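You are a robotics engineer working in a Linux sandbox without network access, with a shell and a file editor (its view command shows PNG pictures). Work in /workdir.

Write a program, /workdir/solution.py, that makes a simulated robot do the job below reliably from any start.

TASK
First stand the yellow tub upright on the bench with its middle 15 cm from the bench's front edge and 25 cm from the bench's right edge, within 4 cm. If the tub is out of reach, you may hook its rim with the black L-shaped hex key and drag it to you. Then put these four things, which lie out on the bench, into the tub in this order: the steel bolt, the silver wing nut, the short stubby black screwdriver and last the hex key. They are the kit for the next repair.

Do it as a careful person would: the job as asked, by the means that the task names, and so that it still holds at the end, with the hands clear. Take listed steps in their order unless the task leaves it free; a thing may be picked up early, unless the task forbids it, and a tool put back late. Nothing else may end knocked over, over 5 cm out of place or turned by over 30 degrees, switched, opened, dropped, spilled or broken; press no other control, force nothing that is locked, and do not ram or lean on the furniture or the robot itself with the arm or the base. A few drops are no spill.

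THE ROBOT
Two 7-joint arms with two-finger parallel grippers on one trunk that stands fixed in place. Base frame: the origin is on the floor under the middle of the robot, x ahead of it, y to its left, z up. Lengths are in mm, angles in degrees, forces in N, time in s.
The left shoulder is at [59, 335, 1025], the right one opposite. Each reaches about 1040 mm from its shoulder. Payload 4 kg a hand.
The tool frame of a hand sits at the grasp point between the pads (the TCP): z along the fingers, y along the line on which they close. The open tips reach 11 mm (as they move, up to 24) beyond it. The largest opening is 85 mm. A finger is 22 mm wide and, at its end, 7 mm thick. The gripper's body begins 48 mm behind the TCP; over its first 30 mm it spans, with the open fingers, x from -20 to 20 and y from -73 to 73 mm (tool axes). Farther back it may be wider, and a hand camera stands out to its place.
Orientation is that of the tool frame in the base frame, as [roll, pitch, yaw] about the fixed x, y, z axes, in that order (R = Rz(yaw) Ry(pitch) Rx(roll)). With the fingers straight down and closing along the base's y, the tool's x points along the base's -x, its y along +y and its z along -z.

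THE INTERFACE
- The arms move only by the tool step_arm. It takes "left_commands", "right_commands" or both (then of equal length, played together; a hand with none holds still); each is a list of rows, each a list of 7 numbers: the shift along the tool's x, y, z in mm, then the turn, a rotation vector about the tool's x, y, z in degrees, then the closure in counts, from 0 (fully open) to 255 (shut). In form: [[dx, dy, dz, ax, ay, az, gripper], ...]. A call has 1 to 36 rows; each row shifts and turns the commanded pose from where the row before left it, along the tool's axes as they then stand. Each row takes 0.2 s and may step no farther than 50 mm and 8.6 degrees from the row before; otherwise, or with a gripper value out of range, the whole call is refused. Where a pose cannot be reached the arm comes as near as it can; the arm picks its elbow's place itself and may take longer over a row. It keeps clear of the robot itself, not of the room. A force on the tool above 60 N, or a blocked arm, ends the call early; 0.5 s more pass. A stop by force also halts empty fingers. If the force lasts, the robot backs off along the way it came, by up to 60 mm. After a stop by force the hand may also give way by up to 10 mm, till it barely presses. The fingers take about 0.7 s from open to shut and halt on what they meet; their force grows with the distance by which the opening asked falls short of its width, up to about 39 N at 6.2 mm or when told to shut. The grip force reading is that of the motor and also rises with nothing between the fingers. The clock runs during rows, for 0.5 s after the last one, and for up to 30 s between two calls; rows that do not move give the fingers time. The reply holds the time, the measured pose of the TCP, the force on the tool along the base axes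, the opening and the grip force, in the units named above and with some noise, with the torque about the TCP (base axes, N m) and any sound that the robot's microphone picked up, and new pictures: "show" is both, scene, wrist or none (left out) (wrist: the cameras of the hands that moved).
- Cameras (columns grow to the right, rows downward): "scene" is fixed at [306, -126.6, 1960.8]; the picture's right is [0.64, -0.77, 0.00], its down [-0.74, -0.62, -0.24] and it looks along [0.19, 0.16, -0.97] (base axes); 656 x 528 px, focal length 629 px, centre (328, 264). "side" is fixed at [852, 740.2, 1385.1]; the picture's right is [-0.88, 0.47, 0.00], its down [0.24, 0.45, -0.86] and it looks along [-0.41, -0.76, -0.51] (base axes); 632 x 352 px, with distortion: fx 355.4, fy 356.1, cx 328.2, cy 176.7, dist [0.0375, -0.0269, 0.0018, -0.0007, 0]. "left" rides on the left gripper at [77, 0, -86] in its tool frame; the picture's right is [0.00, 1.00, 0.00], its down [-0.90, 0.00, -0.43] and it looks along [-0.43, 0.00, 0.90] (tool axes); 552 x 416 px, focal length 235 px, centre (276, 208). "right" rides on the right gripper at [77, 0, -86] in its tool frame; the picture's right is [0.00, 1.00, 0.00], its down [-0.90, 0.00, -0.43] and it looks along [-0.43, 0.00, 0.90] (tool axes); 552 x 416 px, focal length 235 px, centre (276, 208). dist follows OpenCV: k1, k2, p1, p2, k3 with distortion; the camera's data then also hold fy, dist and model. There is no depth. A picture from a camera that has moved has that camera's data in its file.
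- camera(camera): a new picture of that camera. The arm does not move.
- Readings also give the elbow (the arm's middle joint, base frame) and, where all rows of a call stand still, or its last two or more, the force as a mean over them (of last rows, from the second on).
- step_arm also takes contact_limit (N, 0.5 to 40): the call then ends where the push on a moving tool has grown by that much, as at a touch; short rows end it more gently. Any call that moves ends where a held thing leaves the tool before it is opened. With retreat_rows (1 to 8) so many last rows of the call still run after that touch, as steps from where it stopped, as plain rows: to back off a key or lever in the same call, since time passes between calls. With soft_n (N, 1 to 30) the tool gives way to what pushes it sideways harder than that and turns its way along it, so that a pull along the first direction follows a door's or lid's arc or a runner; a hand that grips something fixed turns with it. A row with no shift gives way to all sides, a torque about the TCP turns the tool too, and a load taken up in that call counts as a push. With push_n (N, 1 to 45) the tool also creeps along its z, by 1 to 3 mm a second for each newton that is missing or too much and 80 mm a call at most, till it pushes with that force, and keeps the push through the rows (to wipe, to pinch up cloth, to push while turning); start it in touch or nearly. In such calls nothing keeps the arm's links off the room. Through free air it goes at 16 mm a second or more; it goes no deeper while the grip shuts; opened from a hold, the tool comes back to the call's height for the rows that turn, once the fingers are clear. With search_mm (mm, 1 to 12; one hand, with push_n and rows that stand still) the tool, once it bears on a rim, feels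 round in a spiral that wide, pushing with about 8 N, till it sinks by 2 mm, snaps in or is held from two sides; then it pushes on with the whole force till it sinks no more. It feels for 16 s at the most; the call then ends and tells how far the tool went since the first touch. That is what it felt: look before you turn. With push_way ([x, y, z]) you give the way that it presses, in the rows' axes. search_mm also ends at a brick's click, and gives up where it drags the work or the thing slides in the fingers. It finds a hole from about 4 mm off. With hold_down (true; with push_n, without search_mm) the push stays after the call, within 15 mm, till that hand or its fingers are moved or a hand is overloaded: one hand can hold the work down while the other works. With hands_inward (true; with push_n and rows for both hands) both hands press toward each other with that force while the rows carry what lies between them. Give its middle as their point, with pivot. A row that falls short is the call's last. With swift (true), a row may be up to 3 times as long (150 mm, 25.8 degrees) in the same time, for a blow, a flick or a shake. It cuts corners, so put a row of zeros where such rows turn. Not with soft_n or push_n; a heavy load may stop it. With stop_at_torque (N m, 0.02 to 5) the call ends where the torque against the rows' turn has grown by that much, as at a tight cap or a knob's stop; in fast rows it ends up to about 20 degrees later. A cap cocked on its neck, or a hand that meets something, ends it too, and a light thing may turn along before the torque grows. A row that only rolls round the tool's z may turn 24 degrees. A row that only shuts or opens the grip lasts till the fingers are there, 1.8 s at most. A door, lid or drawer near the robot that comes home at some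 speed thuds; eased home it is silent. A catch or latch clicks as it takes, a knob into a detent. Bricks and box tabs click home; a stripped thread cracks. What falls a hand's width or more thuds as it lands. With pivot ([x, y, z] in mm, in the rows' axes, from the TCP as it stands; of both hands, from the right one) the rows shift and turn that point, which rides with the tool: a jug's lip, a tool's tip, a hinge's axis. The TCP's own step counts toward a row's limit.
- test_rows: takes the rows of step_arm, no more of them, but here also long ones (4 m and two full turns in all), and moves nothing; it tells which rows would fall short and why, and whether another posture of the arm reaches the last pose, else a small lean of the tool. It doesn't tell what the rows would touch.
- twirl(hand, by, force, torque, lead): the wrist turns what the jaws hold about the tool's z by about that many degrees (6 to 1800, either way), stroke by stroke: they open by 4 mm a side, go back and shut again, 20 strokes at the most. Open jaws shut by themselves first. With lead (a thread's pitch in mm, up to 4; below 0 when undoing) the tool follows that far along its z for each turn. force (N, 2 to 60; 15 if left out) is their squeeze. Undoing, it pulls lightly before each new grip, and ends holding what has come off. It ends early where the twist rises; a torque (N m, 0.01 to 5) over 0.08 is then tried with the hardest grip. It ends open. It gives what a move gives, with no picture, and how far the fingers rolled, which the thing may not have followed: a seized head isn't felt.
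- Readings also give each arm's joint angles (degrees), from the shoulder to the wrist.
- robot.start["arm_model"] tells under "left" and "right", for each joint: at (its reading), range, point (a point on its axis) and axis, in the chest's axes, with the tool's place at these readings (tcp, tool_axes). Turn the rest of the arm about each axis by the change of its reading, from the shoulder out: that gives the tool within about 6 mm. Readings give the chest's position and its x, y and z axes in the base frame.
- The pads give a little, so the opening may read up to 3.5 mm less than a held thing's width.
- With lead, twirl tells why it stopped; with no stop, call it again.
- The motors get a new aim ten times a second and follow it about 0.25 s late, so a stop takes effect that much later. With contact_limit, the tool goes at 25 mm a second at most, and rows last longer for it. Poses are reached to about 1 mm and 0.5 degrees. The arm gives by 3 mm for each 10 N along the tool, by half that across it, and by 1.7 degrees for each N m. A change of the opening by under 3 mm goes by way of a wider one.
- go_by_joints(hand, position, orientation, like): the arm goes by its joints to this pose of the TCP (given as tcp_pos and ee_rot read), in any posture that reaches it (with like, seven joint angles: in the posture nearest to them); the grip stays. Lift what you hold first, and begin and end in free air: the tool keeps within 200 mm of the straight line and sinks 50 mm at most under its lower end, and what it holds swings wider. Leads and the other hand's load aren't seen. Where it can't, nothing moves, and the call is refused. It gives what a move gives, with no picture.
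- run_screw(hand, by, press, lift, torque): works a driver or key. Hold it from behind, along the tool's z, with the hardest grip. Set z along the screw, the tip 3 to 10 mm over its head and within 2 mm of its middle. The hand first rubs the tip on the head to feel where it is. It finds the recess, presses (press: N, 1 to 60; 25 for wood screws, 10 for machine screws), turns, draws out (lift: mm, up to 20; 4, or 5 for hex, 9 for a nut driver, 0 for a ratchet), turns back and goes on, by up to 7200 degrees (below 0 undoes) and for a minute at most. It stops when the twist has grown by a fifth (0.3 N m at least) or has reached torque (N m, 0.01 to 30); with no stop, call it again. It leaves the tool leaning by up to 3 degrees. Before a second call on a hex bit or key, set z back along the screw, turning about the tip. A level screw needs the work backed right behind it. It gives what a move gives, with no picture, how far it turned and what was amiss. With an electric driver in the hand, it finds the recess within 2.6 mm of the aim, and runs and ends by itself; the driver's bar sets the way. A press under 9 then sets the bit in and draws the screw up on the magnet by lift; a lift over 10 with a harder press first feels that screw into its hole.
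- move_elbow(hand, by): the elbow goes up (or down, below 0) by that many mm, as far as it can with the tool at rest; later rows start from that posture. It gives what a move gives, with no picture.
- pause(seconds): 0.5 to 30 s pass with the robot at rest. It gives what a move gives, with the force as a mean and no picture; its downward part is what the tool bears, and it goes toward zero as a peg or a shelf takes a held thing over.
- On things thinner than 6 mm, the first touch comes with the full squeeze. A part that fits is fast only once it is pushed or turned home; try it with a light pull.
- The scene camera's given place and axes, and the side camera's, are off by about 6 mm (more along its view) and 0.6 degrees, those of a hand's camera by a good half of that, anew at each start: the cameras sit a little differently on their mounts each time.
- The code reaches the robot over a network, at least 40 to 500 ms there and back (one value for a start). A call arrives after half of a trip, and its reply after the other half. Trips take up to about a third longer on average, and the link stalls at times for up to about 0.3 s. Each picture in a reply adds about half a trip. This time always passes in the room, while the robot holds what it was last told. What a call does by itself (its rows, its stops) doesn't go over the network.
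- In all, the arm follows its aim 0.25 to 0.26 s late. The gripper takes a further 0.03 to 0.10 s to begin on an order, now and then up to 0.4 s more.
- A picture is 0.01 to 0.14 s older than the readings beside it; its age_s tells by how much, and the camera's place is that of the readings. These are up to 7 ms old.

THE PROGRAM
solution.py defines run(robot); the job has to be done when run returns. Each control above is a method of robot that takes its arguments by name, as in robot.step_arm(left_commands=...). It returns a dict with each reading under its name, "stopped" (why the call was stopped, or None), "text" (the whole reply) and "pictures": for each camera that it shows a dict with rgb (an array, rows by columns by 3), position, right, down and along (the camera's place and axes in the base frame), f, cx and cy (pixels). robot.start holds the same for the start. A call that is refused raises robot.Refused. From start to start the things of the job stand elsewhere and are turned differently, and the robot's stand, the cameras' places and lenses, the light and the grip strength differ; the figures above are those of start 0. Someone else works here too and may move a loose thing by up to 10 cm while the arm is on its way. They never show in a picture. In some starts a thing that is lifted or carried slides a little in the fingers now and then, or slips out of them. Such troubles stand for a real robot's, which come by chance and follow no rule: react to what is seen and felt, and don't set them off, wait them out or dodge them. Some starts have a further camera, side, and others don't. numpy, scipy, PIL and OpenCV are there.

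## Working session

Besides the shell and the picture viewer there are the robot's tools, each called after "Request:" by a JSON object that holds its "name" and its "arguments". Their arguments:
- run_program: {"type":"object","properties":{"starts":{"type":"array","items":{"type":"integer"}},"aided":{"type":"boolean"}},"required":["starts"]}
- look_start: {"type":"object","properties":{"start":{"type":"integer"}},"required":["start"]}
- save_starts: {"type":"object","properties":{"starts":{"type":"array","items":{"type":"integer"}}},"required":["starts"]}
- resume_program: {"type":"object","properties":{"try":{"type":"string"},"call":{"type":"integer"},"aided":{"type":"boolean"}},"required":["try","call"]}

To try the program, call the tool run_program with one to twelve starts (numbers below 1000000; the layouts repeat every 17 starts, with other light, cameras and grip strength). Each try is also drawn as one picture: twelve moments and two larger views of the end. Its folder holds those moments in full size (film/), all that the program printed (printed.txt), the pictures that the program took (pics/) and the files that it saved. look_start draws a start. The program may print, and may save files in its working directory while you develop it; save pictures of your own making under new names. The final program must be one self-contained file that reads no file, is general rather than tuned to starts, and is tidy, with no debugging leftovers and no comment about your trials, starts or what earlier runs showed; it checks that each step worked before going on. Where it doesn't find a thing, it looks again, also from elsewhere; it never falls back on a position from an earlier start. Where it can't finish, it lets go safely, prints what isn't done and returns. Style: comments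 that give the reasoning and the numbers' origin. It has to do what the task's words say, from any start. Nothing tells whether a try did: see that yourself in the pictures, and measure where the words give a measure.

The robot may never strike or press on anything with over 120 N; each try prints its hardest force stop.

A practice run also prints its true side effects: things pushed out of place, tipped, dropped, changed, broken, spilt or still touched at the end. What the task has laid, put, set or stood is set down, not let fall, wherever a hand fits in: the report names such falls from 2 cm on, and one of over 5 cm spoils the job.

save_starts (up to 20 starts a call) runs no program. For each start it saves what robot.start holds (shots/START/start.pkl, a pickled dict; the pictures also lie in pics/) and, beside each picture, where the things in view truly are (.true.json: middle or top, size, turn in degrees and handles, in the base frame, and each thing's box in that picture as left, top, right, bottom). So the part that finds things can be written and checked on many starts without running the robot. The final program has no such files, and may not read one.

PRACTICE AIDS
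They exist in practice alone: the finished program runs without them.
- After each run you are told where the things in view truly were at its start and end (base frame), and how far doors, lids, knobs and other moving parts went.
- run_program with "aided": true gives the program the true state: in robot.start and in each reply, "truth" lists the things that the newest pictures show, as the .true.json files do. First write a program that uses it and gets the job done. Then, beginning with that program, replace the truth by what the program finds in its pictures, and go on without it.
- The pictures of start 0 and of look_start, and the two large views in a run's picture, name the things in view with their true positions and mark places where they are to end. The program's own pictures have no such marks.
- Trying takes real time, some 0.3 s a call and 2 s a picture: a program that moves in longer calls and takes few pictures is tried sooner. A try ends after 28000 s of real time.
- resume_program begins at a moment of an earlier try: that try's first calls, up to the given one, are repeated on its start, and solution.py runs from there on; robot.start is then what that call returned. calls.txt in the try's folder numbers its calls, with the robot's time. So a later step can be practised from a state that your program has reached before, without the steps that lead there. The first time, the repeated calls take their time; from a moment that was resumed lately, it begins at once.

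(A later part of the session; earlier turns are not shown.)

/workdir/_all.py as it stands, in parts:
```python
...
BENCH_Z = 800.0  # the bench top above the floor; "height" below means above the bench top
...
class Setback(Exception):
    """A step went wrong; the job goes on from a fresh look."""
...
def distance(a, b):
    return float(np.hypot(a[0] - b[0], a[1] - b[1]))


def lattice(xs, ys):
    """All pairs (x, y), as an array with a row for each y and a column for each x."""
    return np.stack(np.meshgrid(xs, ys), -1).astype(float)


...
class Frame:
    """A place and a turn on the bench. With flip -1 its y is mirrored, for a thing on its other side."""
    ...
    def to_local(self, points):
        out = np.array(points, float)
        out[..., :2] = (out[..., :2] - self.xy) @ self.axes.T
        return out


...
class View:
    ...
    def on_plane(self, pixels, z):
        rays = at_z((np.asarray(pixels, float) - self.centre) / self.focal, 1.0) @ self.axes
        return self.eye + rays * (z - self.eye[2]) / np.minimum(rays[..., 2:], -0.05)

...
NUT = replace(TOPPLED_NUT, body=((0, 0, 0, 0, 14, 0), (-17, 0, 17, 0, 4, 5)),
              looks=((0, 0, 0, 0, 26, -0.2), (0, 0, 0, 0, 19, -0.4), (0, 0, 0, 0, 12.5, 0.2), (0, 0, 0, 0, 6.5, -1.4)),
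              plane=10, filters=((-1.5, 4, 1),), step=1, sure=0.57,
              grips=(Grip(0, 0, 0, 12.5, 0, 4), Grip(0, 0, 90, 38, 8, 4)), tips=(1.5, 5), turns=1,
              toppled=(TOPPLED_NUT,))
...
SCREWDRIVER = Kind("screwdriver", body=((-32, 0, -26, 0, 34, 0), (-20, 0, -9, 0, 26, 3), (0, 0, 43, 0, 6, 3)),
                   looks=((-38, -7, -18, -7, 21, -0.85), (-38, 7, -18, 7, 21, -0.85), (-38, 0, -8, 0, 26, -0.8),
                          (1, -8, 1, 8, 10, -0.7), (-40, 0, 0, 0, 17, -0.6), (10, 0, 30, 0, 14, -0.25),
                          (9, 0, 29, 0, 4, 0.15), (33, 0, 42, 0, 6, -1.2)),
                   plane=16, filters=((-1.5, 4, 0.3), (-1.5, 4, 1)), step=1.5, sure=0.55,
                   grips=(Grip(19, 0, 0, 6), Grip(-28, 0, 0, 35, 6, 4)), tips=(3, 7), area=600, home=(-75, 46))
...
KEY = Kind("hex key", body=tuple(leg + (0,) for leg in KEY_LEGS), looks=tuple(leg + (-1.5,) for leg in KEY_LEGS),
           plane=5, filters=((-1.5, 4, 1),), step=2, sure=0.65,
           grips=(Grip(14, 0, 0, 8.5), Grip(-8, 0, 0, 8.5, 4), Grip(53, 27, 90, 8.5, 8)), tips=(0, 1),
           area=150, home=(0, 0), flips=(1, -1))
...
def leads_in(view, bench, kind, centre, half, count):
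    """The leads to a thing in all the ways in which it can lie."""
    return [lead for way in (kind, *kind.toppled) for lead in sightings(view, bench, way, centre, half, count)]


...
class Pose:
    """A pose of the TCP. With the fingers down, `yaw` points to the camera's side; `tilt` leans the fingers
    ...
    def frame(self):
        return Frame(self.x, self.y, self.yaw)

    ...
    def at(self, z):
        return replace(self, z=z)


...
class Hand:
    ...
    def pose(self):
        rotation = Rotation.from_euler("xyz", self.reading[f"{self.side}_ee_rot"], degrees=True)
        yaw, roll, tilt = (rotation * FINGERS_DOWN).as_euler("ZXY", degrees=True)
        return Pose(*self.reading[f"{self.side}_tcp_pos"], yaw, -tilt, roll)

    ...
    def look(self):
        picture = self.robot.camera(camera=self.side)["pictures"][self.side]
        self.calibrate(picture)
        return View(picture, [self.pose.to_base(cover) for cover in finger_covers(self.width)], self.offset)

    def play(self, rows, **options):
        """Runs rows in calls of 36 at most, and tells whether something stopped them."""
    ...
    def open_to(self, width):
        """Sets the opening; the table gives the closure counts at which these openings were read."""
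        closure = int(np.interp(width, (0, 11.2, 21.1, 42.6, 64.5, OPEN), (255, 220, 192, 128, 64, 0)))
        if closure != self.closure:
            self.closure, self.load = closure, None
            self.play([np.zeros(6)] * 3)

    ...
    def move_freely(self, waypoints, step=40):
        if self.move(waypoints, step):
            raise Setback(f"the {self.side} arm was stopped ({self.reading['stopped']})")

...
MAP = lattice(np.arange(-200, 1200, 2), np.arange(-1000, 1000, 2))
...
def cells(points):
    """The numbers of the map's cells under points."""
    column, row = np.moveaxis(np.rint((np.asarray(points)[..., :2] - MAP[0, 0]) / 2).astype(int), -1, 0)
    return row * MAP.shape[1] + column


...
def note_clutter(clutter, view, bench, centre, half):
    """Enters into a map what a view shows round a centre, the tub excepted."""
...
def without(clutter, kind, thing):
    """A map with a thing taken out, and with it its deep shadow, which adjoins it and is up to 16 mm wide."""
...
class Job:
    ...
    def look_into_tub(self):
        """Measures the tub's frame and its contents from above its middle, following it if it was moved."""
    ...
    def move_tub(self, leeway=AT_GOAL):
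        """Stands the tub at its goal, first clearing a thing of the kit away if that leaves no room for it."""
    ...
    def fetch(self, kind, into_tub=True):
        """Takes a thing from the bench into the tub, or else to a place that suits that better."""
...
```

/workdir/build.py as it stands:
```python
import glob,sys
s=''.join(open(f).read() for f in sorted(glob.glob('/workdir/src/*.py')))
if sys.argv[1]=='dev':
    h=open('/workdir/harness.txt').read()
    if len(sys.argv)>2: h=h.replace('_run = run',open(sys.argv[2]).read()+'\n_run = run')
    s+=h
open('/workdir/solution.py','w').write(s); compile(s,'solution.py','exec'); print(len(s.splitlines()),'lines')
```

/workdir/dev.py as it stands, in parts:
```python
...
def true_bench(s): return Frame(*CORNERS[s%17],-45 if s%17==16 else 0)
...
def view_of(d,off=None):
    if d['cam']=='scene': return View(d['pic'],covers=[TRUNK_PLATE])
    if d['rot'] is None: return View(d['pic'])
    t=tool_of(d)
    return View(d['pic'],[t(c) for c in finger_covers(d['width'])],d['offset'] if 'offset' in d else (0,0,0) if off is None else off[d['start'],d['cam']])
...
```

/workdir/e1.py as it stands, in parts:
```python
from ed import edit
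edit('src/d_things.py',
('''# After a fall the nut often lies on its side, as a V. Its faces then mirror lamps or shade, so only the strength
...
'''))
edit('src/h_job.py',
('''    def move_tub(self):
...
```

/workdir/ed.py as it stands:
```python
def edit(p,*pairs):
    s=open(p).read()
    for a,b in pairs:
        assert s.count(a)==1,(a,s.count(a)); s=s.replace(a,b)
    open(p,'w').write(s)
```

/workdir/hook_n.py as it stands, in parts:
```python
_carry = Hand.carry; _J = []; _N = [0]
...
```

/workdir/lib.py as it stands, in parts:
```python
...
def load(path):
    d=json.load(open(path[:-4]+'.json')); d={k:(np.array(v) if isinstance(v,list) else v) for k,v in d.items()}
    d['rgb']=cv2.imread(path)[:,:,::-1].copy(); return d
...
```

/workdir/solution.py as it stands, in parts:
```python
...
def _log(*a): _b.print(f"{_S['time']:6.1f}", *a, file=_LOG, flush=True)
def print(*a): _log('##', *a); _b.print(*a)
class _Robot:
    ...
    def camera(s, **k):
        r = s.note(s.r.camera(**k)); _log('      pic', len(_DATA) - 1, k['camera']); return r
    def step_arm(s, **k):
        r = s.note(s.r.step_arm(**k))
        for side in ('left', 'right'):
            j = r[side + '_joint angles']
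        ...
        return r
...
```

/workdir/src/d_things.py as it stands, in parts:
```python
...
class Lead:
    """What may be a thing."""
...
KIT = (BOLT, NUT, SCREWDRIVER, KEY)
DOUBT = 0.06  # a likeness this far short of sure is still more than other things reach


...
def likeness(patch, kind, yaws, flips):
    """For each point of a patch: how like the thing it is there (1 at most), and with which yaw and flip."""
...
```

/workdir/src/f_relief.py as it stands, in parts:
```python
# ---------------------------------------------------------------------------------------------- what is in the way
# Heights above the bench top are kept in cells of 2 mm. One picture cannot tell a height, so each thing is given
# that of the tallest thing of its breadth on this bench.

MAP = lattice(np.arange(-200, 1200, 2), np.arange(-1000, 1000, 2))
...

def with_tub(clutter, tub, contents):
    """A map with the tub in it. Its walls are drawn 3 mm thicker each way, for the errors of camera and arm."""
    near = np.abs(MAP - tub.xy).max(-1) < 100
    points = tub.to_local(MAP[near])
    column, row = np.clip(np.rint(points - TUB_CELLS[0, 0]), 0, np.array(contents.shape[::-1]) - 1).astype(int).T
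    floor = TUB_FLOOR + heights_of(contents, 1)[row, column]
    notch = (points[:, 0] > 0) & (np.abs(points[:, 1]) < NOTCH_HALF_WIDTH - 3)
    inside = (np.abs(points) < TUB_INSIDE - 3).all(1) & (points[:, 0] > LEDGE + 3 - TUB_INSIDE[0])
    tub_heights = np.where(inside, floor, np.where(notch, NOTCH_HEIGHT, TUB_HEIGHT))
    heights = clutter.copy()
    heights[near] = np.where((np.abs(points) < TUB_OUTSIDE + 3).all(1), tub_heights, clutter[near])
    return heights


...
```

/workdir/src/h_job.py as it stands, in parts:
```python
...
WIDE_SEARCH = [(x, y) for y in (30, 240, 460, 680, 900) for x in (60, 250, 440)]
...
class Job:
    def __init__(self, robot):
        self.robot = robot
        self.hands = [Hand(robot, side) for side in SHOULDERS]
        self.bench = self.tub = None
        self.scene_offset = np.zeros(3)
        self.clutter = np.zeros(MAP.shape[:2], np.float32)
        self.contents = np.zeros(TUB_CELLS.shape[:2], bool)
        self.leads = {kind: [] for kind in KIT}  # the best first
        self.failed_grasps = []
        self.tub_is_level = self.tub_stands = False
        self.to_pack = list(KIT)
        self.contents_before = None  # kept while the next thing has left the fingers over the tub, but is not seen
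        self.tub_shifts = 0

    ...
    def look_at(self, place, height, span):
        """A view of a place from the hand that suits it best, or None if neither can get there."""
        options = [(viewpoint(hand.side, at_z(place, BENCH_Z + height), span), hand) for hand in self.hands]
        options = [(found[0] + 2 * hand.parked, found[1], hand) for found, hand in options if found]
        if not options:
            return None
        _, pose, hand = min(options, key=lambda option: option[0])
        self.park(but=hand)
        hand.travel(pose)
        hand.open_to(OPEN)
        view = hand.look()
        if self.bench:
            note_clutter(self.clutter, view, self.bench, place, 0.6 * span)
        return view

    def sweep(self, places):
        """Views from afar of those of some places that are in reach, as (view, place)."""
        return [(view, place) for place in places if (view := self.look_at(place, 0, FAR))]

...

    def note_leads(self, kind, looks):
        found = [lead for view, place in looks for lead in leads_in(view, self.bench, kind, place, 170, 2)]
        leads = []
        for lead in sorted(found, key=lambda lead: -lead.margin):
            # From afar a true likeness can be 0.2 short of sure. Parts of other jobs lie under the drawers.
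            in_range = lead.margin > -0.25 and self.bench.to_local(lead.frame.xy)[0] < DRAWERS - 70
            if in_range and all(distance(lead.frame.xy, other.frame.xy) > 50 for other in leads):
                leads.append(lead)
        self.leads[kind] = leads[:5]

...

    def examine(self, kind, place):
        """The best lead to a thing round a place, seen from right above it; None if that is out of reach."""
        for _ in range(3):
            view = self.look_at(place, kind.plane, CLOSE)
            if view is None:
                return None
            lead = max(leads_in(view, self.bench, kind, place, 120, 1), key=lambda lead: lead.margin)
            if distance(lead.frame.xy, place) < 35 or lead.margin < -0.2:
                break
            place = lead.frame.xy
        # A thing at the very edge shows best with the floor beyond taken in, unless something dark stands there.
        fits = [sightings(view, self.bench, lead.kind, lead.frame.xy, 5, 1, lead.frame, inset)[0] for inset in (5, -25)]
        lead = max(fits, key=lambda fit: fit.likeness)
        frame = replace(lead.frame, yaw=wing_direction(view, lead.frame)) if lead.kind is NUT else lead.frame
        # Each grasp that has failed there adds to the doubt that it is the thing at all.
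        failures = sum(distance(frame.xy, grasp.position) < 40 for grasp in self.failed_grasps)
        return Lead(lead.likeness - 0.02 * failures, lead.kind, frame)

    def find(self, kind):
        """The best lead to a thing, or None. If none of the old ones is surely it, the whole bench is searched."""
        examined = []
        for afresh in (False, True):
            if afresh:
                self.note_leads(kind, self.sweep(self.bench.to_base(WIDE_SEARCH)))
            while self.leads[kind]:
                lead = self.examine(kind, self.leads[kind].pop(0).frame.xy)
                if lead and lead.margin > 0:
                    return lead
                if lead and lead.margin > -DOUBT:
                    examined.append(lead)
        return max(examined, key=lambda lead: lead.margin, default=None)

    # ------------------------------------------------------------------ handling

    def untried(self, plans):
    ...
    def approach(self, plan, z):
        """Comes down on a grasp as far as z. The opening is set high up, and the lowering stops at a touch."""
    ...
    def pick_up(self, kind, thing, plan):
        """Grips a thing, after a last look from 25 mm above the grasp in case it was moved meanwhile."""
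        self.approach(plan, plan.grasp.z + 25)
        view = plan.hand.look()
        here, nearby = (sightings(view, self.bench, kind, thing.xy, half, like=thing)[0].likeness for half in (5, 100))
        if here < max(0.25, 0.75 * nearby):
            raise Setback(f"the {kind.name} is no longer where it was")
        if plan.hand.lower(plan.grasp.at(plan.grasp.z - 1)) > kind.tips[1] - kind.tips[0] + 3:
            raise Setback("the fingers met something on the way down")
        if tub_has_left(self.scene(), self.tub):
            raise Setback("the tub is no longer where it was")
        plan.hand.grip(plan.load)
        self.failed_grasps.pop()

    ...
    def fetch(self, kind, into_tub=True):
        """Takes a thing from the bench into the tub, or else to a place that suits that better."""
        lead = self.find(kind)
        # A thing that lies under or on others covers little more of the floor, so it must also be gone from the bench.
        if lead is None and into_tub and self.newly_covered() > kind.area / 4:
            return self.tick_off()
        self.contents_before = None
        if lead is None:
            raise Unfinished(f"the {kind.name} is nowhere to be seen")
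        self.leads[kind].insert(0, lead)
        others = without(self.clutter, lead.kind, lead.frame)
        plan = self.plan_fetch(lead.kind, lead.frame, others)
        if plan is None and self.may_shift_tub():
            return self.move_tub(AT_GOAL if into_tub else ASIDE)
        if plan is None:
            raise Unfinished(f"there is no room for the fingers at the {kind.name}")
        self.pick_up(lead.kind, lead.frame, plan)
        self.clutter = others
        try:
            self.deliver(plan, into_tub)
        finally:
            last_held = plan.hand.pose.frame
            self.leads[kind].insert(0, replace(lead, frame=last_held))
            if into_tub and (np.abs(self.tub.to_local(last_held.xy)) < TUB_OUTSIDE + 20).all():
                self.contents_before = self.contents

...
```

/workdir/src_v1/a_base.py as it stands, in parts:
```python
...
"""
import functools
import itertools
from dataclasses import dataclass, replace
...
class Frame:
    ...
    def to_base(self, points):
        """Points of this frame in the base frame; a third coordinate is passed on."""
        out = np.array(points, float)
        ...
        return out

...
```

View /workdir/v/a.png

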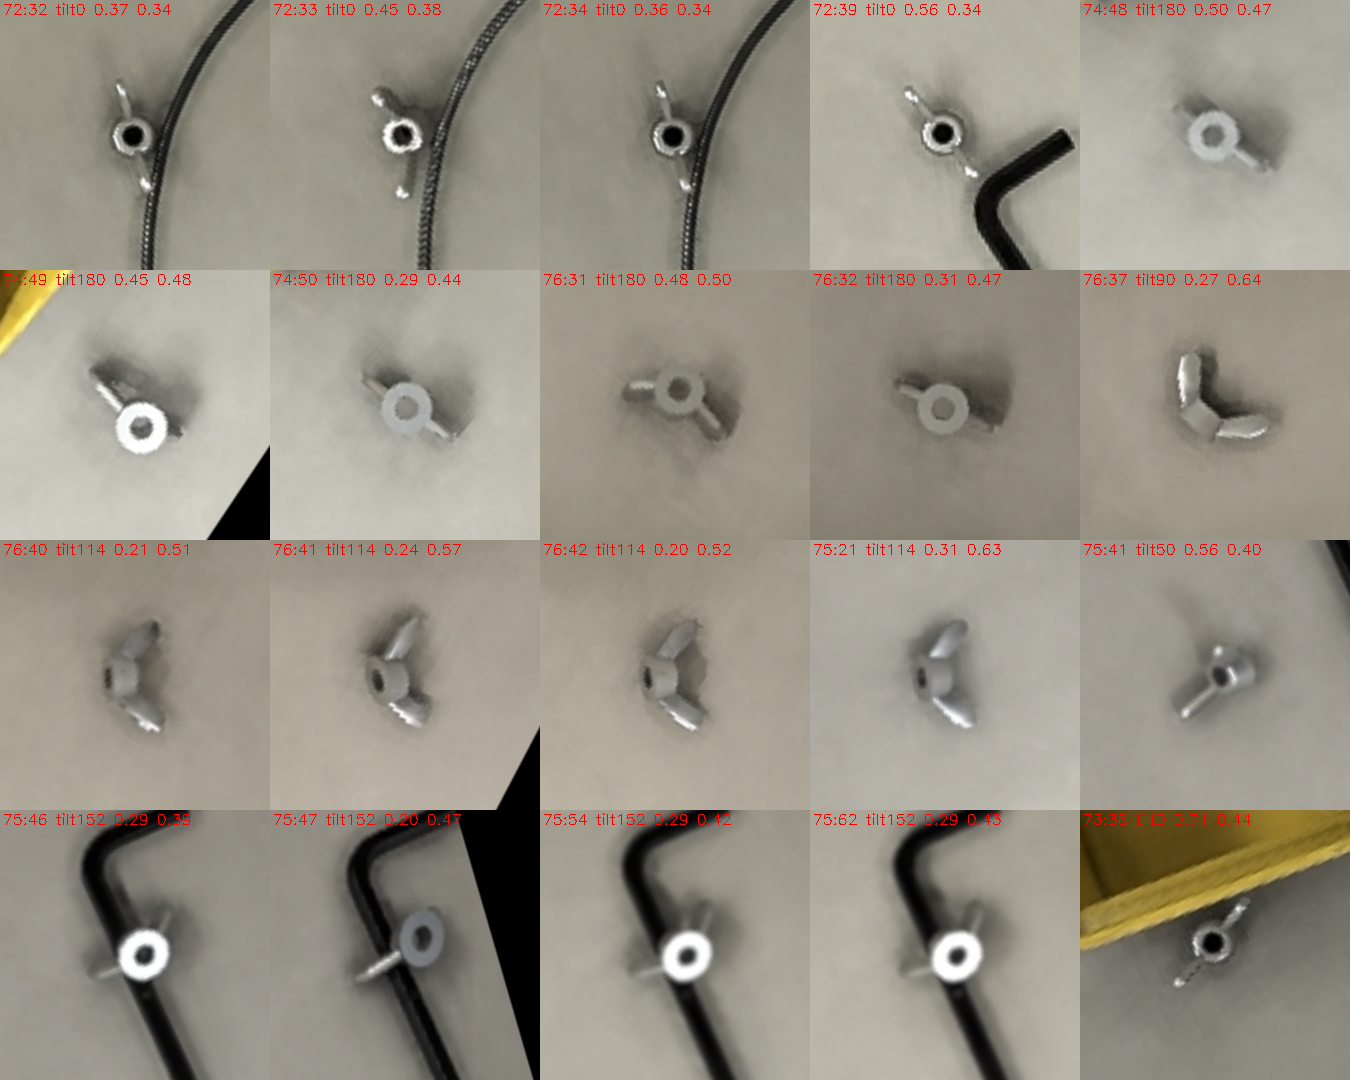

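```bash
cd /workdir; cat > t38.py <<'E'
from dev import *
import copy
cv2.setNumThreads(1)
def only_new(v,known):
    w=copy.copy(v); H,W=v.clear.shape
    w.clear=v.clear*(known.take(cells(v.on_plane(lattice(range(W),range(H)),BENCH_Z+5)),mode='clip')<=0); return w
def aim(v,d):
    R=Rotation.from_euler('xyz',d['rot'],degrees=True); s=R.apply([-np.sin(np.radians(12)),0,np.cos(np.radians(12))]); k=(805-v.eye[2])/s[2]
    return (v.eye+k*s)[:2],k
for r in sys.argv[1:]:
    D=pickle.load(open('runs/'+r+'/data.pkl','rb')); b=true_bench(int(r.split('start')[1])); clutter=np.full(MAP.shape[:2],-1,np.float32); known=None; last=None; n=0; prev=None
    for i,d in enumerate(D):
        if d['cam']=='scene' or 'offset' not in d: continue
        t=d['truth'].get('wing nut'); v=view_of(d)
        if d['width']<80:
            if 'wing' in d['label'] and d['width']>20 and t and t['centre'][2]>800:
                known=without(clutter,NUT,Frame(*t['centre'][:2],t['yaw'])); prev=t['centre']; n=0
            continue
        c,span=aim(v,d); note_clutter(clutter,v,b,c,0.6*min(span,330))
        if known is None or not t or not d['label'].startswith(('examine wing','fetch wing')) or n>int(9): continue
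        n+=1; w=only_new(v,known); half=120 if span<290 else 170
        L=leads_in(w,b,NUT,c,half,2); f=lambda l:f"{l.likeness:.2f}{'t' if l.kind is not NUT else ''}"
        T=[l for l in L if distance(l.frame.xy,t['centre'])<12]; F=[l for l in L if distance(l.frame.xy,t['centre'])>30 and known.take(cells(l.frame.xy))==0]
        T=max(T,key=lambda l:l.likeness,default=None); F=max(F,key=lambda l:l.likeness,default=None)
        print(r[-2:],i,f"span {span:.0f} off {distance(c,t['centre']):.0f} tilt {t['tilt']} T",T and f(T),'F',F and (f(F),b.to_local(F.frame.xy).round().tolist(),round(distance(F.frame.xy,c))),flush=True)
E
export OMP_NUM_THREADS=1 OPENBLAS_NUM_THREADS=1; (python3 t38.py 022_start72 022_start73 022_start74 021_start68 > a0.txt & python3 t38.py 022_start75 022_start76 021_start61 021_start62 > a1.txt; wait); cat a0.txt a1.txt | tr -d "'(),[]" | sed 's/\.0 / /g;s/span //;s/tilt /t/' | awk '{k=$1" "$6" "$8; if(c[$1" "$6]++<9) print}' | paste - - | column -t -s$'\t'
```

```text
bash: column: command not found
```

```bash
cd /workdir; cat a0.txt a1.txt | tr -d "'(),[]" | sed 's/\.0 / /g;s/span //;s/tilt /t/;s/off //;s/None/-/g' | awk '$3<290 && $4<130' | paste - - -
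```

```text
72 17 233 9 t0 T 0.74 F 0.31t 197 640 146	72 22 233 11 t114 T 0.75t F 0.23t 327 380 120	72 27 232 15 t103 T - F 0.24t 228 285 136
72 32 232 8 t0 T 0.45 F 0.33t 301 438 47	72 33 232 113 t0 T 0.54 F 0.34t 302 431 150	72 34 233 3 t0 T 0.45 F 0.34t 301 431 47
72 39 232 6 t0 T 0.72 F 0.21t 287 561 118	72 44 232 11 t114 T 0.70t F 0.31t 39 547 164	72 49 232 12 t90 T 0.62t F 0.31t 195 576 100
73 18 235 15 t114 T 0.74t F 0.42t 353 341 79	73 23 235 11 t0 T 0.77 F 0.24t 26 512 114	73 28 237 11 t90 T 0.68t F 0.33t 348 324 97
73 33 236 6 t90 T 0.66t F 0.28t 314 367 116	73 38 236 13 t0 T 0.70 F 0.28t 295 301 122	73 39 237 4 t0 T 0.69 F 0.27t 280 305 124
73 42 240 10 t0 T 0.80 F 0.28t 226 278 94	73 45 235 5 t0 T 0.70 F 0.35t 278 307 123	73 48 238 14 t0 T 0.76 F 0.27t 267 337 109
73 53 239 14 t114 T 0.72t F 0.25t 223 281 88	74 16 242 11 t0 T 0.73 F 0.27t 179 488 107	74 21 243 9 t0 T 0.72 F 0.34t 338 337 120
74 26 242 7 t90 T 0.69t F 0.35t 284 363 126	74 31 243 1 t0 T 0.71 F 0.33t 358 305 118	74 32 243 3 t0 T 0.70 F 0.33t 347 235 127
74 35 244 5 t0 T 0.72 F 0.34t 359 303 115	74 40 244 9 t0 T 0.71 F 0.30t 324 336 118	74 45 243 11 t0 T 0.75 F 0.32 178 463 112
74 50 240 7 t180 T 0.45t F 0.21t 280 343 108	68 34 236 60 t0 T 0.82 F 0.45t 266 261 108	68 35 234 2 t0 T 0.78 F 0.26t 309 298 121
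68 40 235 41 t90 T 0.67t F 0.26t 267 290 99	68 41 234 4 t90 T 0.65t F 0.15t 96 305 40	68 42 235 122 t90 T 0.65t F 0.37t 356 304 104
68 43 235 61 t90 T 0.67t F 0.23t 312 299 123	68 44 235 95 t90 T 0.70t F 0.21t 243 232 74	68 45 234 4 t90 T 0.64t F 0.25t 248 302 114
75 21 241 11 t114 T 0.62t F 0.30t 345 701 166	75 26 242 6 t114 T 0.76t F 0.33t 263 364 126	75 31 242 8 t0 T 0.83 F 0.29t 297 545 129
75 36 241 10 t0 T 0.84 F 0.28t 138 582 121	75 41 240 13 t50 T 0.55 F 0.25t 271 396 124	75 46 240 10 t152 T 0.51t F 0.41t 333 389 122
75 50 241 16 t152 T 0.43t F 0.19t 253 459 63	75 51 240 121 t152 T 0.49t F 0.19t 149 592 64	75 54 236 16 t152 T 0.33 F 0.20t 321 360 128
75 57 241 21 t152 T 0.41t F 0.28t 317 360 125	75 58 240 112 t152 T 0.44t F 0.33t 246 253 134	75 59 241 17 t152 T 0.42t F 0.19t 226 304 108
75 62 236 14 t152 T 0.44t F 0.19 168 528 122	75 65 237 14 t152 T 0.46t F 0.07 228 368 66	75 69 240 14 t152 T 0.36 F 0.19t 226 304 112
75 70 240 115 t152 T 0.44t F 0.27t 247 469 121	75 74 241 17 t152 T 0.44t F 0.29t 337 364 124	75 75 240 129 t152 T 0.43t F 0.41t 371 331 47
75 76 242 17 t152 T 0.42t F 0.36t 333 392 123	75 79 236 18 t152 T 0.30 F 0.08 164 527 103	75 83 237 5 t152 T 0.32 F 0.19t 254 463 57
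75 86 240 7 t152 T 0.33 F 0.38t 338 377 123	75 90 241 7 t152 T 0.44t F 0.21t 245 464 57	75 91 241 121 t152 T 0.45t F 0.31t 245 464 126
75 95 236 9 t152 T 0.46t F 0.29t 309 391 98	75 98 235 8 t152 T 0.30 F 0.22t 328 379 110	75 101 241 9 t152 T 0.32 F 0.36t 333 370 117
75 105 240 12 t152 T 0.32 F 0.29t 323 394 99	75 109 237 5 t152 T 0.46t F 0.19t 221 371 46	75 112 236 11 t152 T 0.45t F 0.30t 324 394 100
75 115 242 12 t152 T 0.34 F 0.23t 317 544 161	75 116 241 129 t152 T 0.49t F 0.18t 139 586 55	75 119 241 18 t152 T 0.42t F 0.19t 227 303 104
75 122 236 13 t152 T 0.45t F 0.18t 318 474 124	75 125 236 8 t152 T 0.30 F 0.17t 318 484 119	76 17 233 8 t114 T 0.77t F 0.38t 367 657 125
76 22 231 7 t114 T 0.77t F 0.32t 319 419 103	76 27 232 8 t0 T 0.86 F 0.26t 290 327 130	76 32 239 15 t180 T 0.45t F 0.31t 310 146 126
76 37 240 7 t90 T 0.65t F 0.30t 339 140 122	76 42 239 9 t114 T 0.51t F 0.39t 192 437 82	61 23 243 82 t0 T 0.81 F 0.17t 212 471 145
61 24 245 3 t0 T 0.84 F 0.12t 57 513 34	61 29 245 52 t114 T 0.77t F 0.27t 208 429 107	61 30 244 7 t114 T 0.78t F 0.33t 285 333 126
61 31 244 117 t114 T 0.73t F 0.32t 208 428 115	61 33 243 32 t114 T 0.76t F 0.40t 323 345 126	61 34 245 5 t114 T 0.76t F 0.38t 286 335 127
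61 35 244 116 t114 T 0.74t F 0.30t 208 428 115	62 25 248 33 t114 T 0.73t F 0.29t 242 318 116	62 28 248 8 t114 T 0.75t F 0.28t 235 327 122
62 35 249 129 t114 T 0.66t F 0.29t 279 415 131		
```

```bash
cd /workdir; cat > e2.py <<'E'
from ed import edit
edit('src/a_base.py',('import functools\n','import copy\nimport functools\n'))
edit('src/f_relief.py',
('''# Heights above the bench top are kept in cells of 2 mm. One picture cannot tell a height, so each thing is given
# that of the tallest thing of its breadth on this bench.
''','''# Heights above the bench top are kept in cells of 2 mm, with -1 where nothing has been seen yet. One picture cannot
# tell a height, so each thing is given that of the tallest thing of its breadth on this bench.
'''),
('''def with_tub(''','''def limited_to(area, view):
    """A view in which only some cells of the map show; all of them if `area` is None."""
    if area is not None:
        view = copy.copy(view)
        pixels = lattice(range(view.clear.shape[1]), range(view.clear.shape[0]))
        view.clear = view.clear * area.take(cells(view.on_plane(pixels, BENCH_Z + 5)), mode="clip")
    return view


def with_tub('''))
edit('src/d_things.py',
('''DOUBT = 0.06  # a likeness this far short of sure is still more than other things reach
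''','''# A likeness this far short of sure is still more than other things reach, or than marks in the bare bench do.
DOUBT, DOUBT_IF_NEW = 0.06, 0.2
'''))
edit('src/h_job.py',
('self.clutter = np.zeros(MAP.shape[:2], np.float32)','self.clutter = np.full(MAP.shape[:2], -1, np.float32)'),
('''        self.failed_grasps = []
''','''        self.bare_while_held = {}  # for each thing, the cells that were bare when it was last in the fingers
        self.failed_grasps = []
'''),
('''    def note_leads(self, kind, looks):
        found = [lead for view, place in looks for lead in leads_in(view, self.bench, kind, place, 170, 2)]
''','''    def note_leads(self, kind, looks, area=None):
        found = [lead for view, place in looks
                 for lead in leads_in(limited_to(area, view), self.bench, kind, place, 170, 2)]
'''),
('''    def examine(self, kind, place):
''','''    def failures_at(self, place):
        return sum(distance(place, grasp.position) < 40 for grasp in self.failed_grasps)

    def examine(self, kind, place, area=None):
'''),
('''                return None
            lead = max(''','''                return None
            view = limited_to(area, view)
            lead = max('''),
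('lead.margin < -0.2:','lead.margin < -DOUBT_IF_NEW:'),
('''        failures = sum(distance(frame.xy, grasp.position) < 40 for grasp in self.failed_grasps)
        return Lead(lead.likeness - 0.02 * failures, lead.kind, frame)
''','''        return Lead(lead.likeness - 0.02 * self.failures_at(frame.xy), lead.kind, frame)
'''),
('''        """The best lead to a thing, or None. If none of the old ones is surely it, the whole bench is searched."""
        examined = []
        for afresh in (False, True):
            if afresh:
                self.note_leads(kind, self.sweep(self.bench.to_base(WIDE_SEARCH)))
            while self.leads[kind]:
                lead = self.examine(kind, self.leads[kind].pop(0).frame.xy)
                if lead and lead.margin > 0:
                    return lead
                if lead and lead.margin > -DOUBT:
''','''        """The best lead to a thing, or None. If none of the old ones is surely it, the whole bench is searched.

        A thing that has fallen may lie so that it matches badly. That search then leaves out all that lay on the
        bench before, and can trust a weaker likeness.
        """
        examined = []
        for afresh, area in ((False, None), (True, self.bare_while_held.get(kind))):
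            if afresh:
                self.note_leads(kind, self.sweep(self.bench.to_base(WIDE_SEARCH)), area)
            while self.leads[kind]:
                lead = self.examine(kind, self.leads[kind].pop(0).frame.xy, area)
                if lead and lead.margin > 0:
                    return lead
                if lead and lead.margin > -(DOUBT if area is None else DOUBT_IF_NEW):
'''),
('''        """Grips a thing, after a last look from 25 mm above the grasp in case it was moved meanwhile."""
        self.approach(plan, plan.grasp.z + 25)
''','''        """Grips a thing, after a last look from 25 mm above the grasp in case it was moved meanwhile.

        If it has been found at the same place again after a failure, the fingers decide and not that look.
        """
        first_try = not self.failures_at(thing.xy)
        self.approach(plan, plan.grasp.z + 25)
'''),
('if here < max(0.25, 0.75 * nearby):','if first_try and here < max(0.25, 0.75 * nearby):'),
('''        self.clutter = others
''','''        self.clutter, self.bare_while_held[kind] = others, others == 0
'''))
E
python3 e2.py; grep -n "clutter" src/*.py | grep -E "> ?0|== ?0|<= ?BENCH" 
```

```text
src/f_relief.py:42:    labels, _ = ndimage.label((gap < 16) & (clutter > 0) | (gap < 2))
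src/g_plans.py:76:        free = lowest_z(clutter, middles, yaw, footprint) <= BENCH_Z
src/h_job.py:297:        self.clutter, self.bare_while_held[kind] = others, others == 0
```

```bash
cd /workdir; grep -n -E "48[4-9]\.[0-9]|490\.[0-9]" runs/021_start69/calls.txt | cut -c1-140; head -3 runs/021_start69/calls.txt | cut -c1-200
cat > hook_r.py <<'E'

_init = Job.__init__
def _i(s, r):
    r.start = dict(r.start); r.start['pictures'] = {k: r.camera(camera=k)['pictures'][k] for k in ('left', 'right')}
    r.start.update(r.step_arm(left_commands=[[0] * 7] * 4, right_commands=[[0] * 7] * 4) | {'pictures': r.start['pictures']})
    _init(s, r); s.to_pack = [SCREWDRIVER, KEY]
Job.__init__ = _i
E
python3 build.py dev hook_r.py
```

```text
231:231 485.2 s step_arm
232:232 486.5 s step_arm
233:233 488.8 s step_arm
234:234 490.0 s step_arm
235:235 490.1 s camera
1 7.3 s step_arm
2 8.6 s step_arm
3 13.2 s step_arm
1576 lines
```

Request:
{"name": "resume_program", "arguments": {"try": "021_start69", "call": 235, "aided": true}}

```text
start 69: the program ran to its end; ended at 680 s after 85 calls; force stops 0; side effects: stray wing nut was dropped, not set down; wing nut was let fall 7 cm into its place; picture: runs/023_start69/film.png
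truly, at the start (base frame, mm): parts tub middle [758.0, -255.0, 835.0], turned 86.0 degrees; bolt middle [483.0, 80.0, 809.0], turned -100.0 degrees; wing nut middle [543.0, 227.0, 810.0], turned -64.0 degrees; stubby screwdriver middle [426.0, -202.0, 816.0], turned 103.0 degrees; large hex key middle [418.0, 348.0, 804.0], turned -60.0 degrees
truly, at the end (base frame, mm): parts tub middle [466.0, -28.0, 835.0], turned 79.0 degrees; bolt middle [516.0, 0.0, 833.0], turned 162.0 degrees; wing nut middle [511.0, -64.0, 810.0], turned 33.0 degrees; stubby screwdriver middle [451.0, -16.0, 813.0], turned -37.0 degrees; large hex key middle [454.0, -33.0, 808.0], turned -7.0 degrees; heater lead middle [645.0, 622.0, 805.0]; power button middle [663.0, 523.0, 855.0], slid to -0.0 (shut 0.0, open 1.0); thermostat middle [670.0, 550.0, 828.0], turned -90.0 degrees; heater lock ring middle [664.0, 498.0, 832.0], turned to 0.0 degrees (shut 0.0, open 360.0); heater plug middle [664.0, 487.0, 832.0], turned 104.0 degrees
truly, parts that move: power button slides from 0 (shut) to 1 (open) mm: -0 at the start, -0 to -0 on the way, -0 at the end; heater lock ring turns from 0 (shut) to 360 (open) degrees: 0 at the start, 0 to 0 on the way, 0 at the end; fan rotor turns from 0 (shut) to 360 (open) degrees: -0 at the start, -0 to -0 on the way, -0 at the end; fan lock ring turns from 0 (shut) to 360 (open) degrees: 360 at the start, 360 to 360 on the way, 360 at the end; sensor housing slides from 0 (shut) to 0 (open) mm: 0 at the start, 0 to 0 on the way, 0 at the end; unit button slides from 0 (shut) to 2 (open) mm: -0 at the start, -0 to -0 on the way, -0 at the end; settings button slides from 0 (shut) to 1 (open) mm: -0 at the start, -0 to -0 on the way, -0 at the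 end; down arrow button slides from 0 (shut) to 1 (open) mm: -0 at the start, -0 to -0 on the way, -0 at the end
The screwdriver is in the tub.
The hex key is in the tub.
The tub stands at its place with the kit in it.
```

```bash
cd /workdir; grep -v -E "sight|pic [0-9]+ (l|r|s)" runs/023_start69/log.txt | grep -v -E "^ *[0-9.]+ examine" | cut -c1-160 | sed -n '14,70p'; python3 - <<'E'
import pickle
D=pickle.load(open('/workdir/runs/023_start69/data.pkl','rb'))
print([(i,d['label'][:10]) for i,d in enumerate(D) if 'look_into' in d['label']])
E
```

```text
 531.8       leads bolt [[0.43 F(384,-208,54)]]
 531.8   note_leads  => None 
 531.8 note_leads wing nut [6]
 531.8       leads wing nut [[0.50t F(406,-155,18)] [0.47t F(695,324,-132)] [0.46t F(776,-2,-138)] [0.46t F(624,278,-144)] [0.46t F(432,310,168)]]
 531.8   note_leads  => None 
 531.8 note_leads screwdriver [6]
 531.8       leads screwdriver [[0.65 F(394,-197,-126)] [0.37 F(615,197,-78)] [0.37 F(391,343,108)] [0.35 F(632,146,102)] [0.33 F(591,-50,-24)]]
 531.8   note_leads  => None 
 531.8 note_leads hex key [6]
 531.8       leads hex key [[0.84 F(401,339,-60)] [0.61 F(613,163,-90)] [0.52 F(778,-15,-6)] [0.45 F(689,374,-60,m)]]
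 531.8   note_leads  => None 
 531.8 look_into_tub 
 566.0   fit_tub  => [F(465,-31,170) 1.70] 
 566.0   look_into_tub  => 1.70 F(465,-31,-10) area 201 ERR 0.2 -0 at [156 269]
 566.0   survey  => None 
 566.0 fetch screwdriver
 569.7   examine  => [0.73 F(395,-197,-129)] ERR screwdriver [2.4 -1.97] -2 tilt 154
 569.7   plan_fetch screwdriver F(395,-197,-129) => Plan(24.4 right P(383,-211,827.0|51,0,0) open 26 w 6 -> P(464,-32,845.0|140,0,0)) 
 584.3       GO_BY_JOINTS left [-47, 30, 0, 80, 0, 70, 0] -> [-61, 12, -16, 92, 3, 76, -2] [319, 619, 1049]
 596.4   lower right P(383,-211,852.0|51,0,0) => 0.40 P(382,-210,852.4|51,-0,-0) w 26.0 F [0.1, -0.1, 0.5]
 599.7       REPLY ['touch']
 599.7   lower right P(383,-211,826.0|51,0,0) => -2.3 P(382,-211,823.7|51,-0,-0) w 26.0 F [-0.8, 0.2, 2.8]
 599.7   tub_has_left F(465,-31,-10) => False n 222 [-0.03 1.66 3.0]
 601.8   grip right Load(6) => None P(383,-210,824.1|51,0,-0) w 6.1 F [-1.0, 0.1, 7.7]
 601.8   carrying_way right P(464,-32,845.0|140,0,0) F(308,-299,-0) => [15] WAY bend 19 lifts 22x6/82x9
 604.0       TRUTH stubby screwdriver [399, -196, 832] -127.0 tilt 154 [799.0, 865.0]
 608.2       TRUTH stubby screwdriver [449, -19, 895] -38.0 tilt 154 [863.0, 928.0]
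 609.4   carry right [15] => None P(464,-31,908.8|140,0,0) w 6.1 F [0.5, -0.2, -0.6]
 609.4   tub_is_seen_at F(465,-31,-10) => True n 445 [0.34 0.90 1.47]
 609.4 set_down right P(464,-32,845.0|140,0,0) 860
 613.0       TRUTH stubby screwdriver [450, -16, 827] -38.0 tilt 155 [795.0, 860.0]
 613.0   lower right P(464,-32,842.0|140,0,0) => 0.00 P(465,-31,842.0|140,-0,0) w 6.1 F [-0.4, 0.6, -0.7]
 614.4       TRUTH stubby screwdriver [451, -19, 813] -38.0 tilt 154 [781.0, 846.0]
 616.8   set_down  => None P(463,-32,934.6|140,-0,0) w 16.1 F [0.6, -0.2, 0.3]
 616.8   fetch  => None 
 616.8 look_into_tub 
 623.7   fit_tub  => [F(465,-31,170) 1.49] 
 623.7   look_into_tub  => 1.49 F(465,-31,-10) area 1800 ERR 0.6 -0 at [155 269]
 623.7 ## The screwdriver is in the tub.
 623.7 fetch hex key
 633.2   examine  => [0.90 F(402,339,-60)] ERR hex key [-0.35 -0.36] 0 tilt 0
 633.2   plan_fetch hex key F(402,339,-60) => Plan(20.1 left P(409,327,824.0|-60,0,0) open 28.5 w 8.5 -> P(472,-36,846.7|-0,0,0)) 
 646.6   lower left P(409,327,849.0|-60,0,0) => -0.60 P(407,326,848.4|-60,-0,0) w 28.6 F [-0.1, 0.8, 0.0]
 649.6       REPLY ['touch']
 649.6   lower left P(409,327,823.0|-60,0,0) => 0.60 P(410,326,823.6|-60,-0,0) w 28.6 F [-1.0, 1.0, 0.9]
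 649.6   tub_has_left F(465,-31,-10) => False n 221 [0.27 1.58 3.1]
 651.5   grip left Load(8.5) => None P(410,326,824.3|-60,-0,0) w 8.8 F [-0.9, 0.0, 3.1]
 651.5   carrying_way left P(472,-36,846.7|-0,0,0) F(308,-299,-0) => [22] WAY bend 0 lifts 22x14/36x1/44x1/82x6
 653.5       TRUTH large hex key [419, 348, 823] -61.0 tilt 0 [820.0, 827.0]
 659.0       TRUTH large hex key [459, -17, 888] -1.0 tilt 0 [884.0, 892.0]
 660.2       TRUTH large hex key [457, -18, 884] -1.0 tilt 1 [880.0, 888.0]
 660.2   carry left [22] => None P(472,-35,904.7|-0,-0,-0) w 8.8 F [0.0, 0.3, -0.9]
 660.2   tub_is_seen_at F(465,-31,-10) => True n 455 [0.72 1.51 3.5]
 660.2 set_down left P(472,-36,846.7|-0,0,0) 862
 663.1       TRUTH bolt [515, -2, 833] 163.0 tilt 87 [803.0, 863.0]
 663.1       TRUTH large hex key [456, -22, 853] -1.0 tilt 34 [833.0, 874.0]
 663.1       REPLY ['touch']
[(10, 'look_into_'), (15, 'look_into_'), (20, 'look_into_')]
```

```bash
cd /workdir; cat > hook_k.py <<'E'

# lays a thing at the goal, stands the tub tight against it, then runs the job; also drops the nut twice
_step = Job.step; _P = [0]; _fs = free_spot; _tp = tub_places; _J = []; _N = [0]; _carry = Hand.carry
def _st(s):
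    global free_spot, tub_places
    if s.tub is not None and _P[0] == 0:
        _J[:] = [s, np.random.default_rng(int(s.tub.x * 10))]
        s.to_pack = [NUT]
        def spot(hand, bench, heights):
            p = bench.to_base([150, 222]); return Pose(*p, hand.load.rest_z, bench.yaw, hand.pose.tilt, hand.pose.roll)
        free_spot = spot
        try: s.fetch(NUT, into_tub=False); _P[0] = 1
        finally: free_spot = _fs
        return False
    if _P[0] == 1:
        s.look_into_tub(); tub_places = lambda *a: [(0, Frame(*s.bench.to_base([150, 222 + 49 + 12]), s.bench.yaw + t)) for t in (0, 180)]
        try: s.move_tub(); _P[0] = 2
        finally: tub_places = _tp
        return False
    return _step(s)
Job.step = _st
def _c(h, way):
    if _P[0] < 2 or h.load.width == 3 or _N[0] >= 3 or not _J[0].tub_stands or _J[0].tub_shifts == 0 and False: return _carry(h, way)
    J, rng = _J
    if distance(way[-1].position, J.tub.xy) > 80: return _carry(h, way)
    _N[0] += 1; p = h.pose
    h.move_freely([p.at(p.z + 45)], step=12); h.move_freely([replace(p.at(p.z + 45), tilt=p.tilt + (35 if p.tilt <= 0 else -35))])
    w = h.width; h.load = None; h.open_to(w + 7); h.play([np.zeros(6)] * 4)
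    _log('## DROP'); raise Setback('forced slip')
Hand.carry = _c
E
python3 build.py dev hook_k.py
```

```text
1599 lines
```

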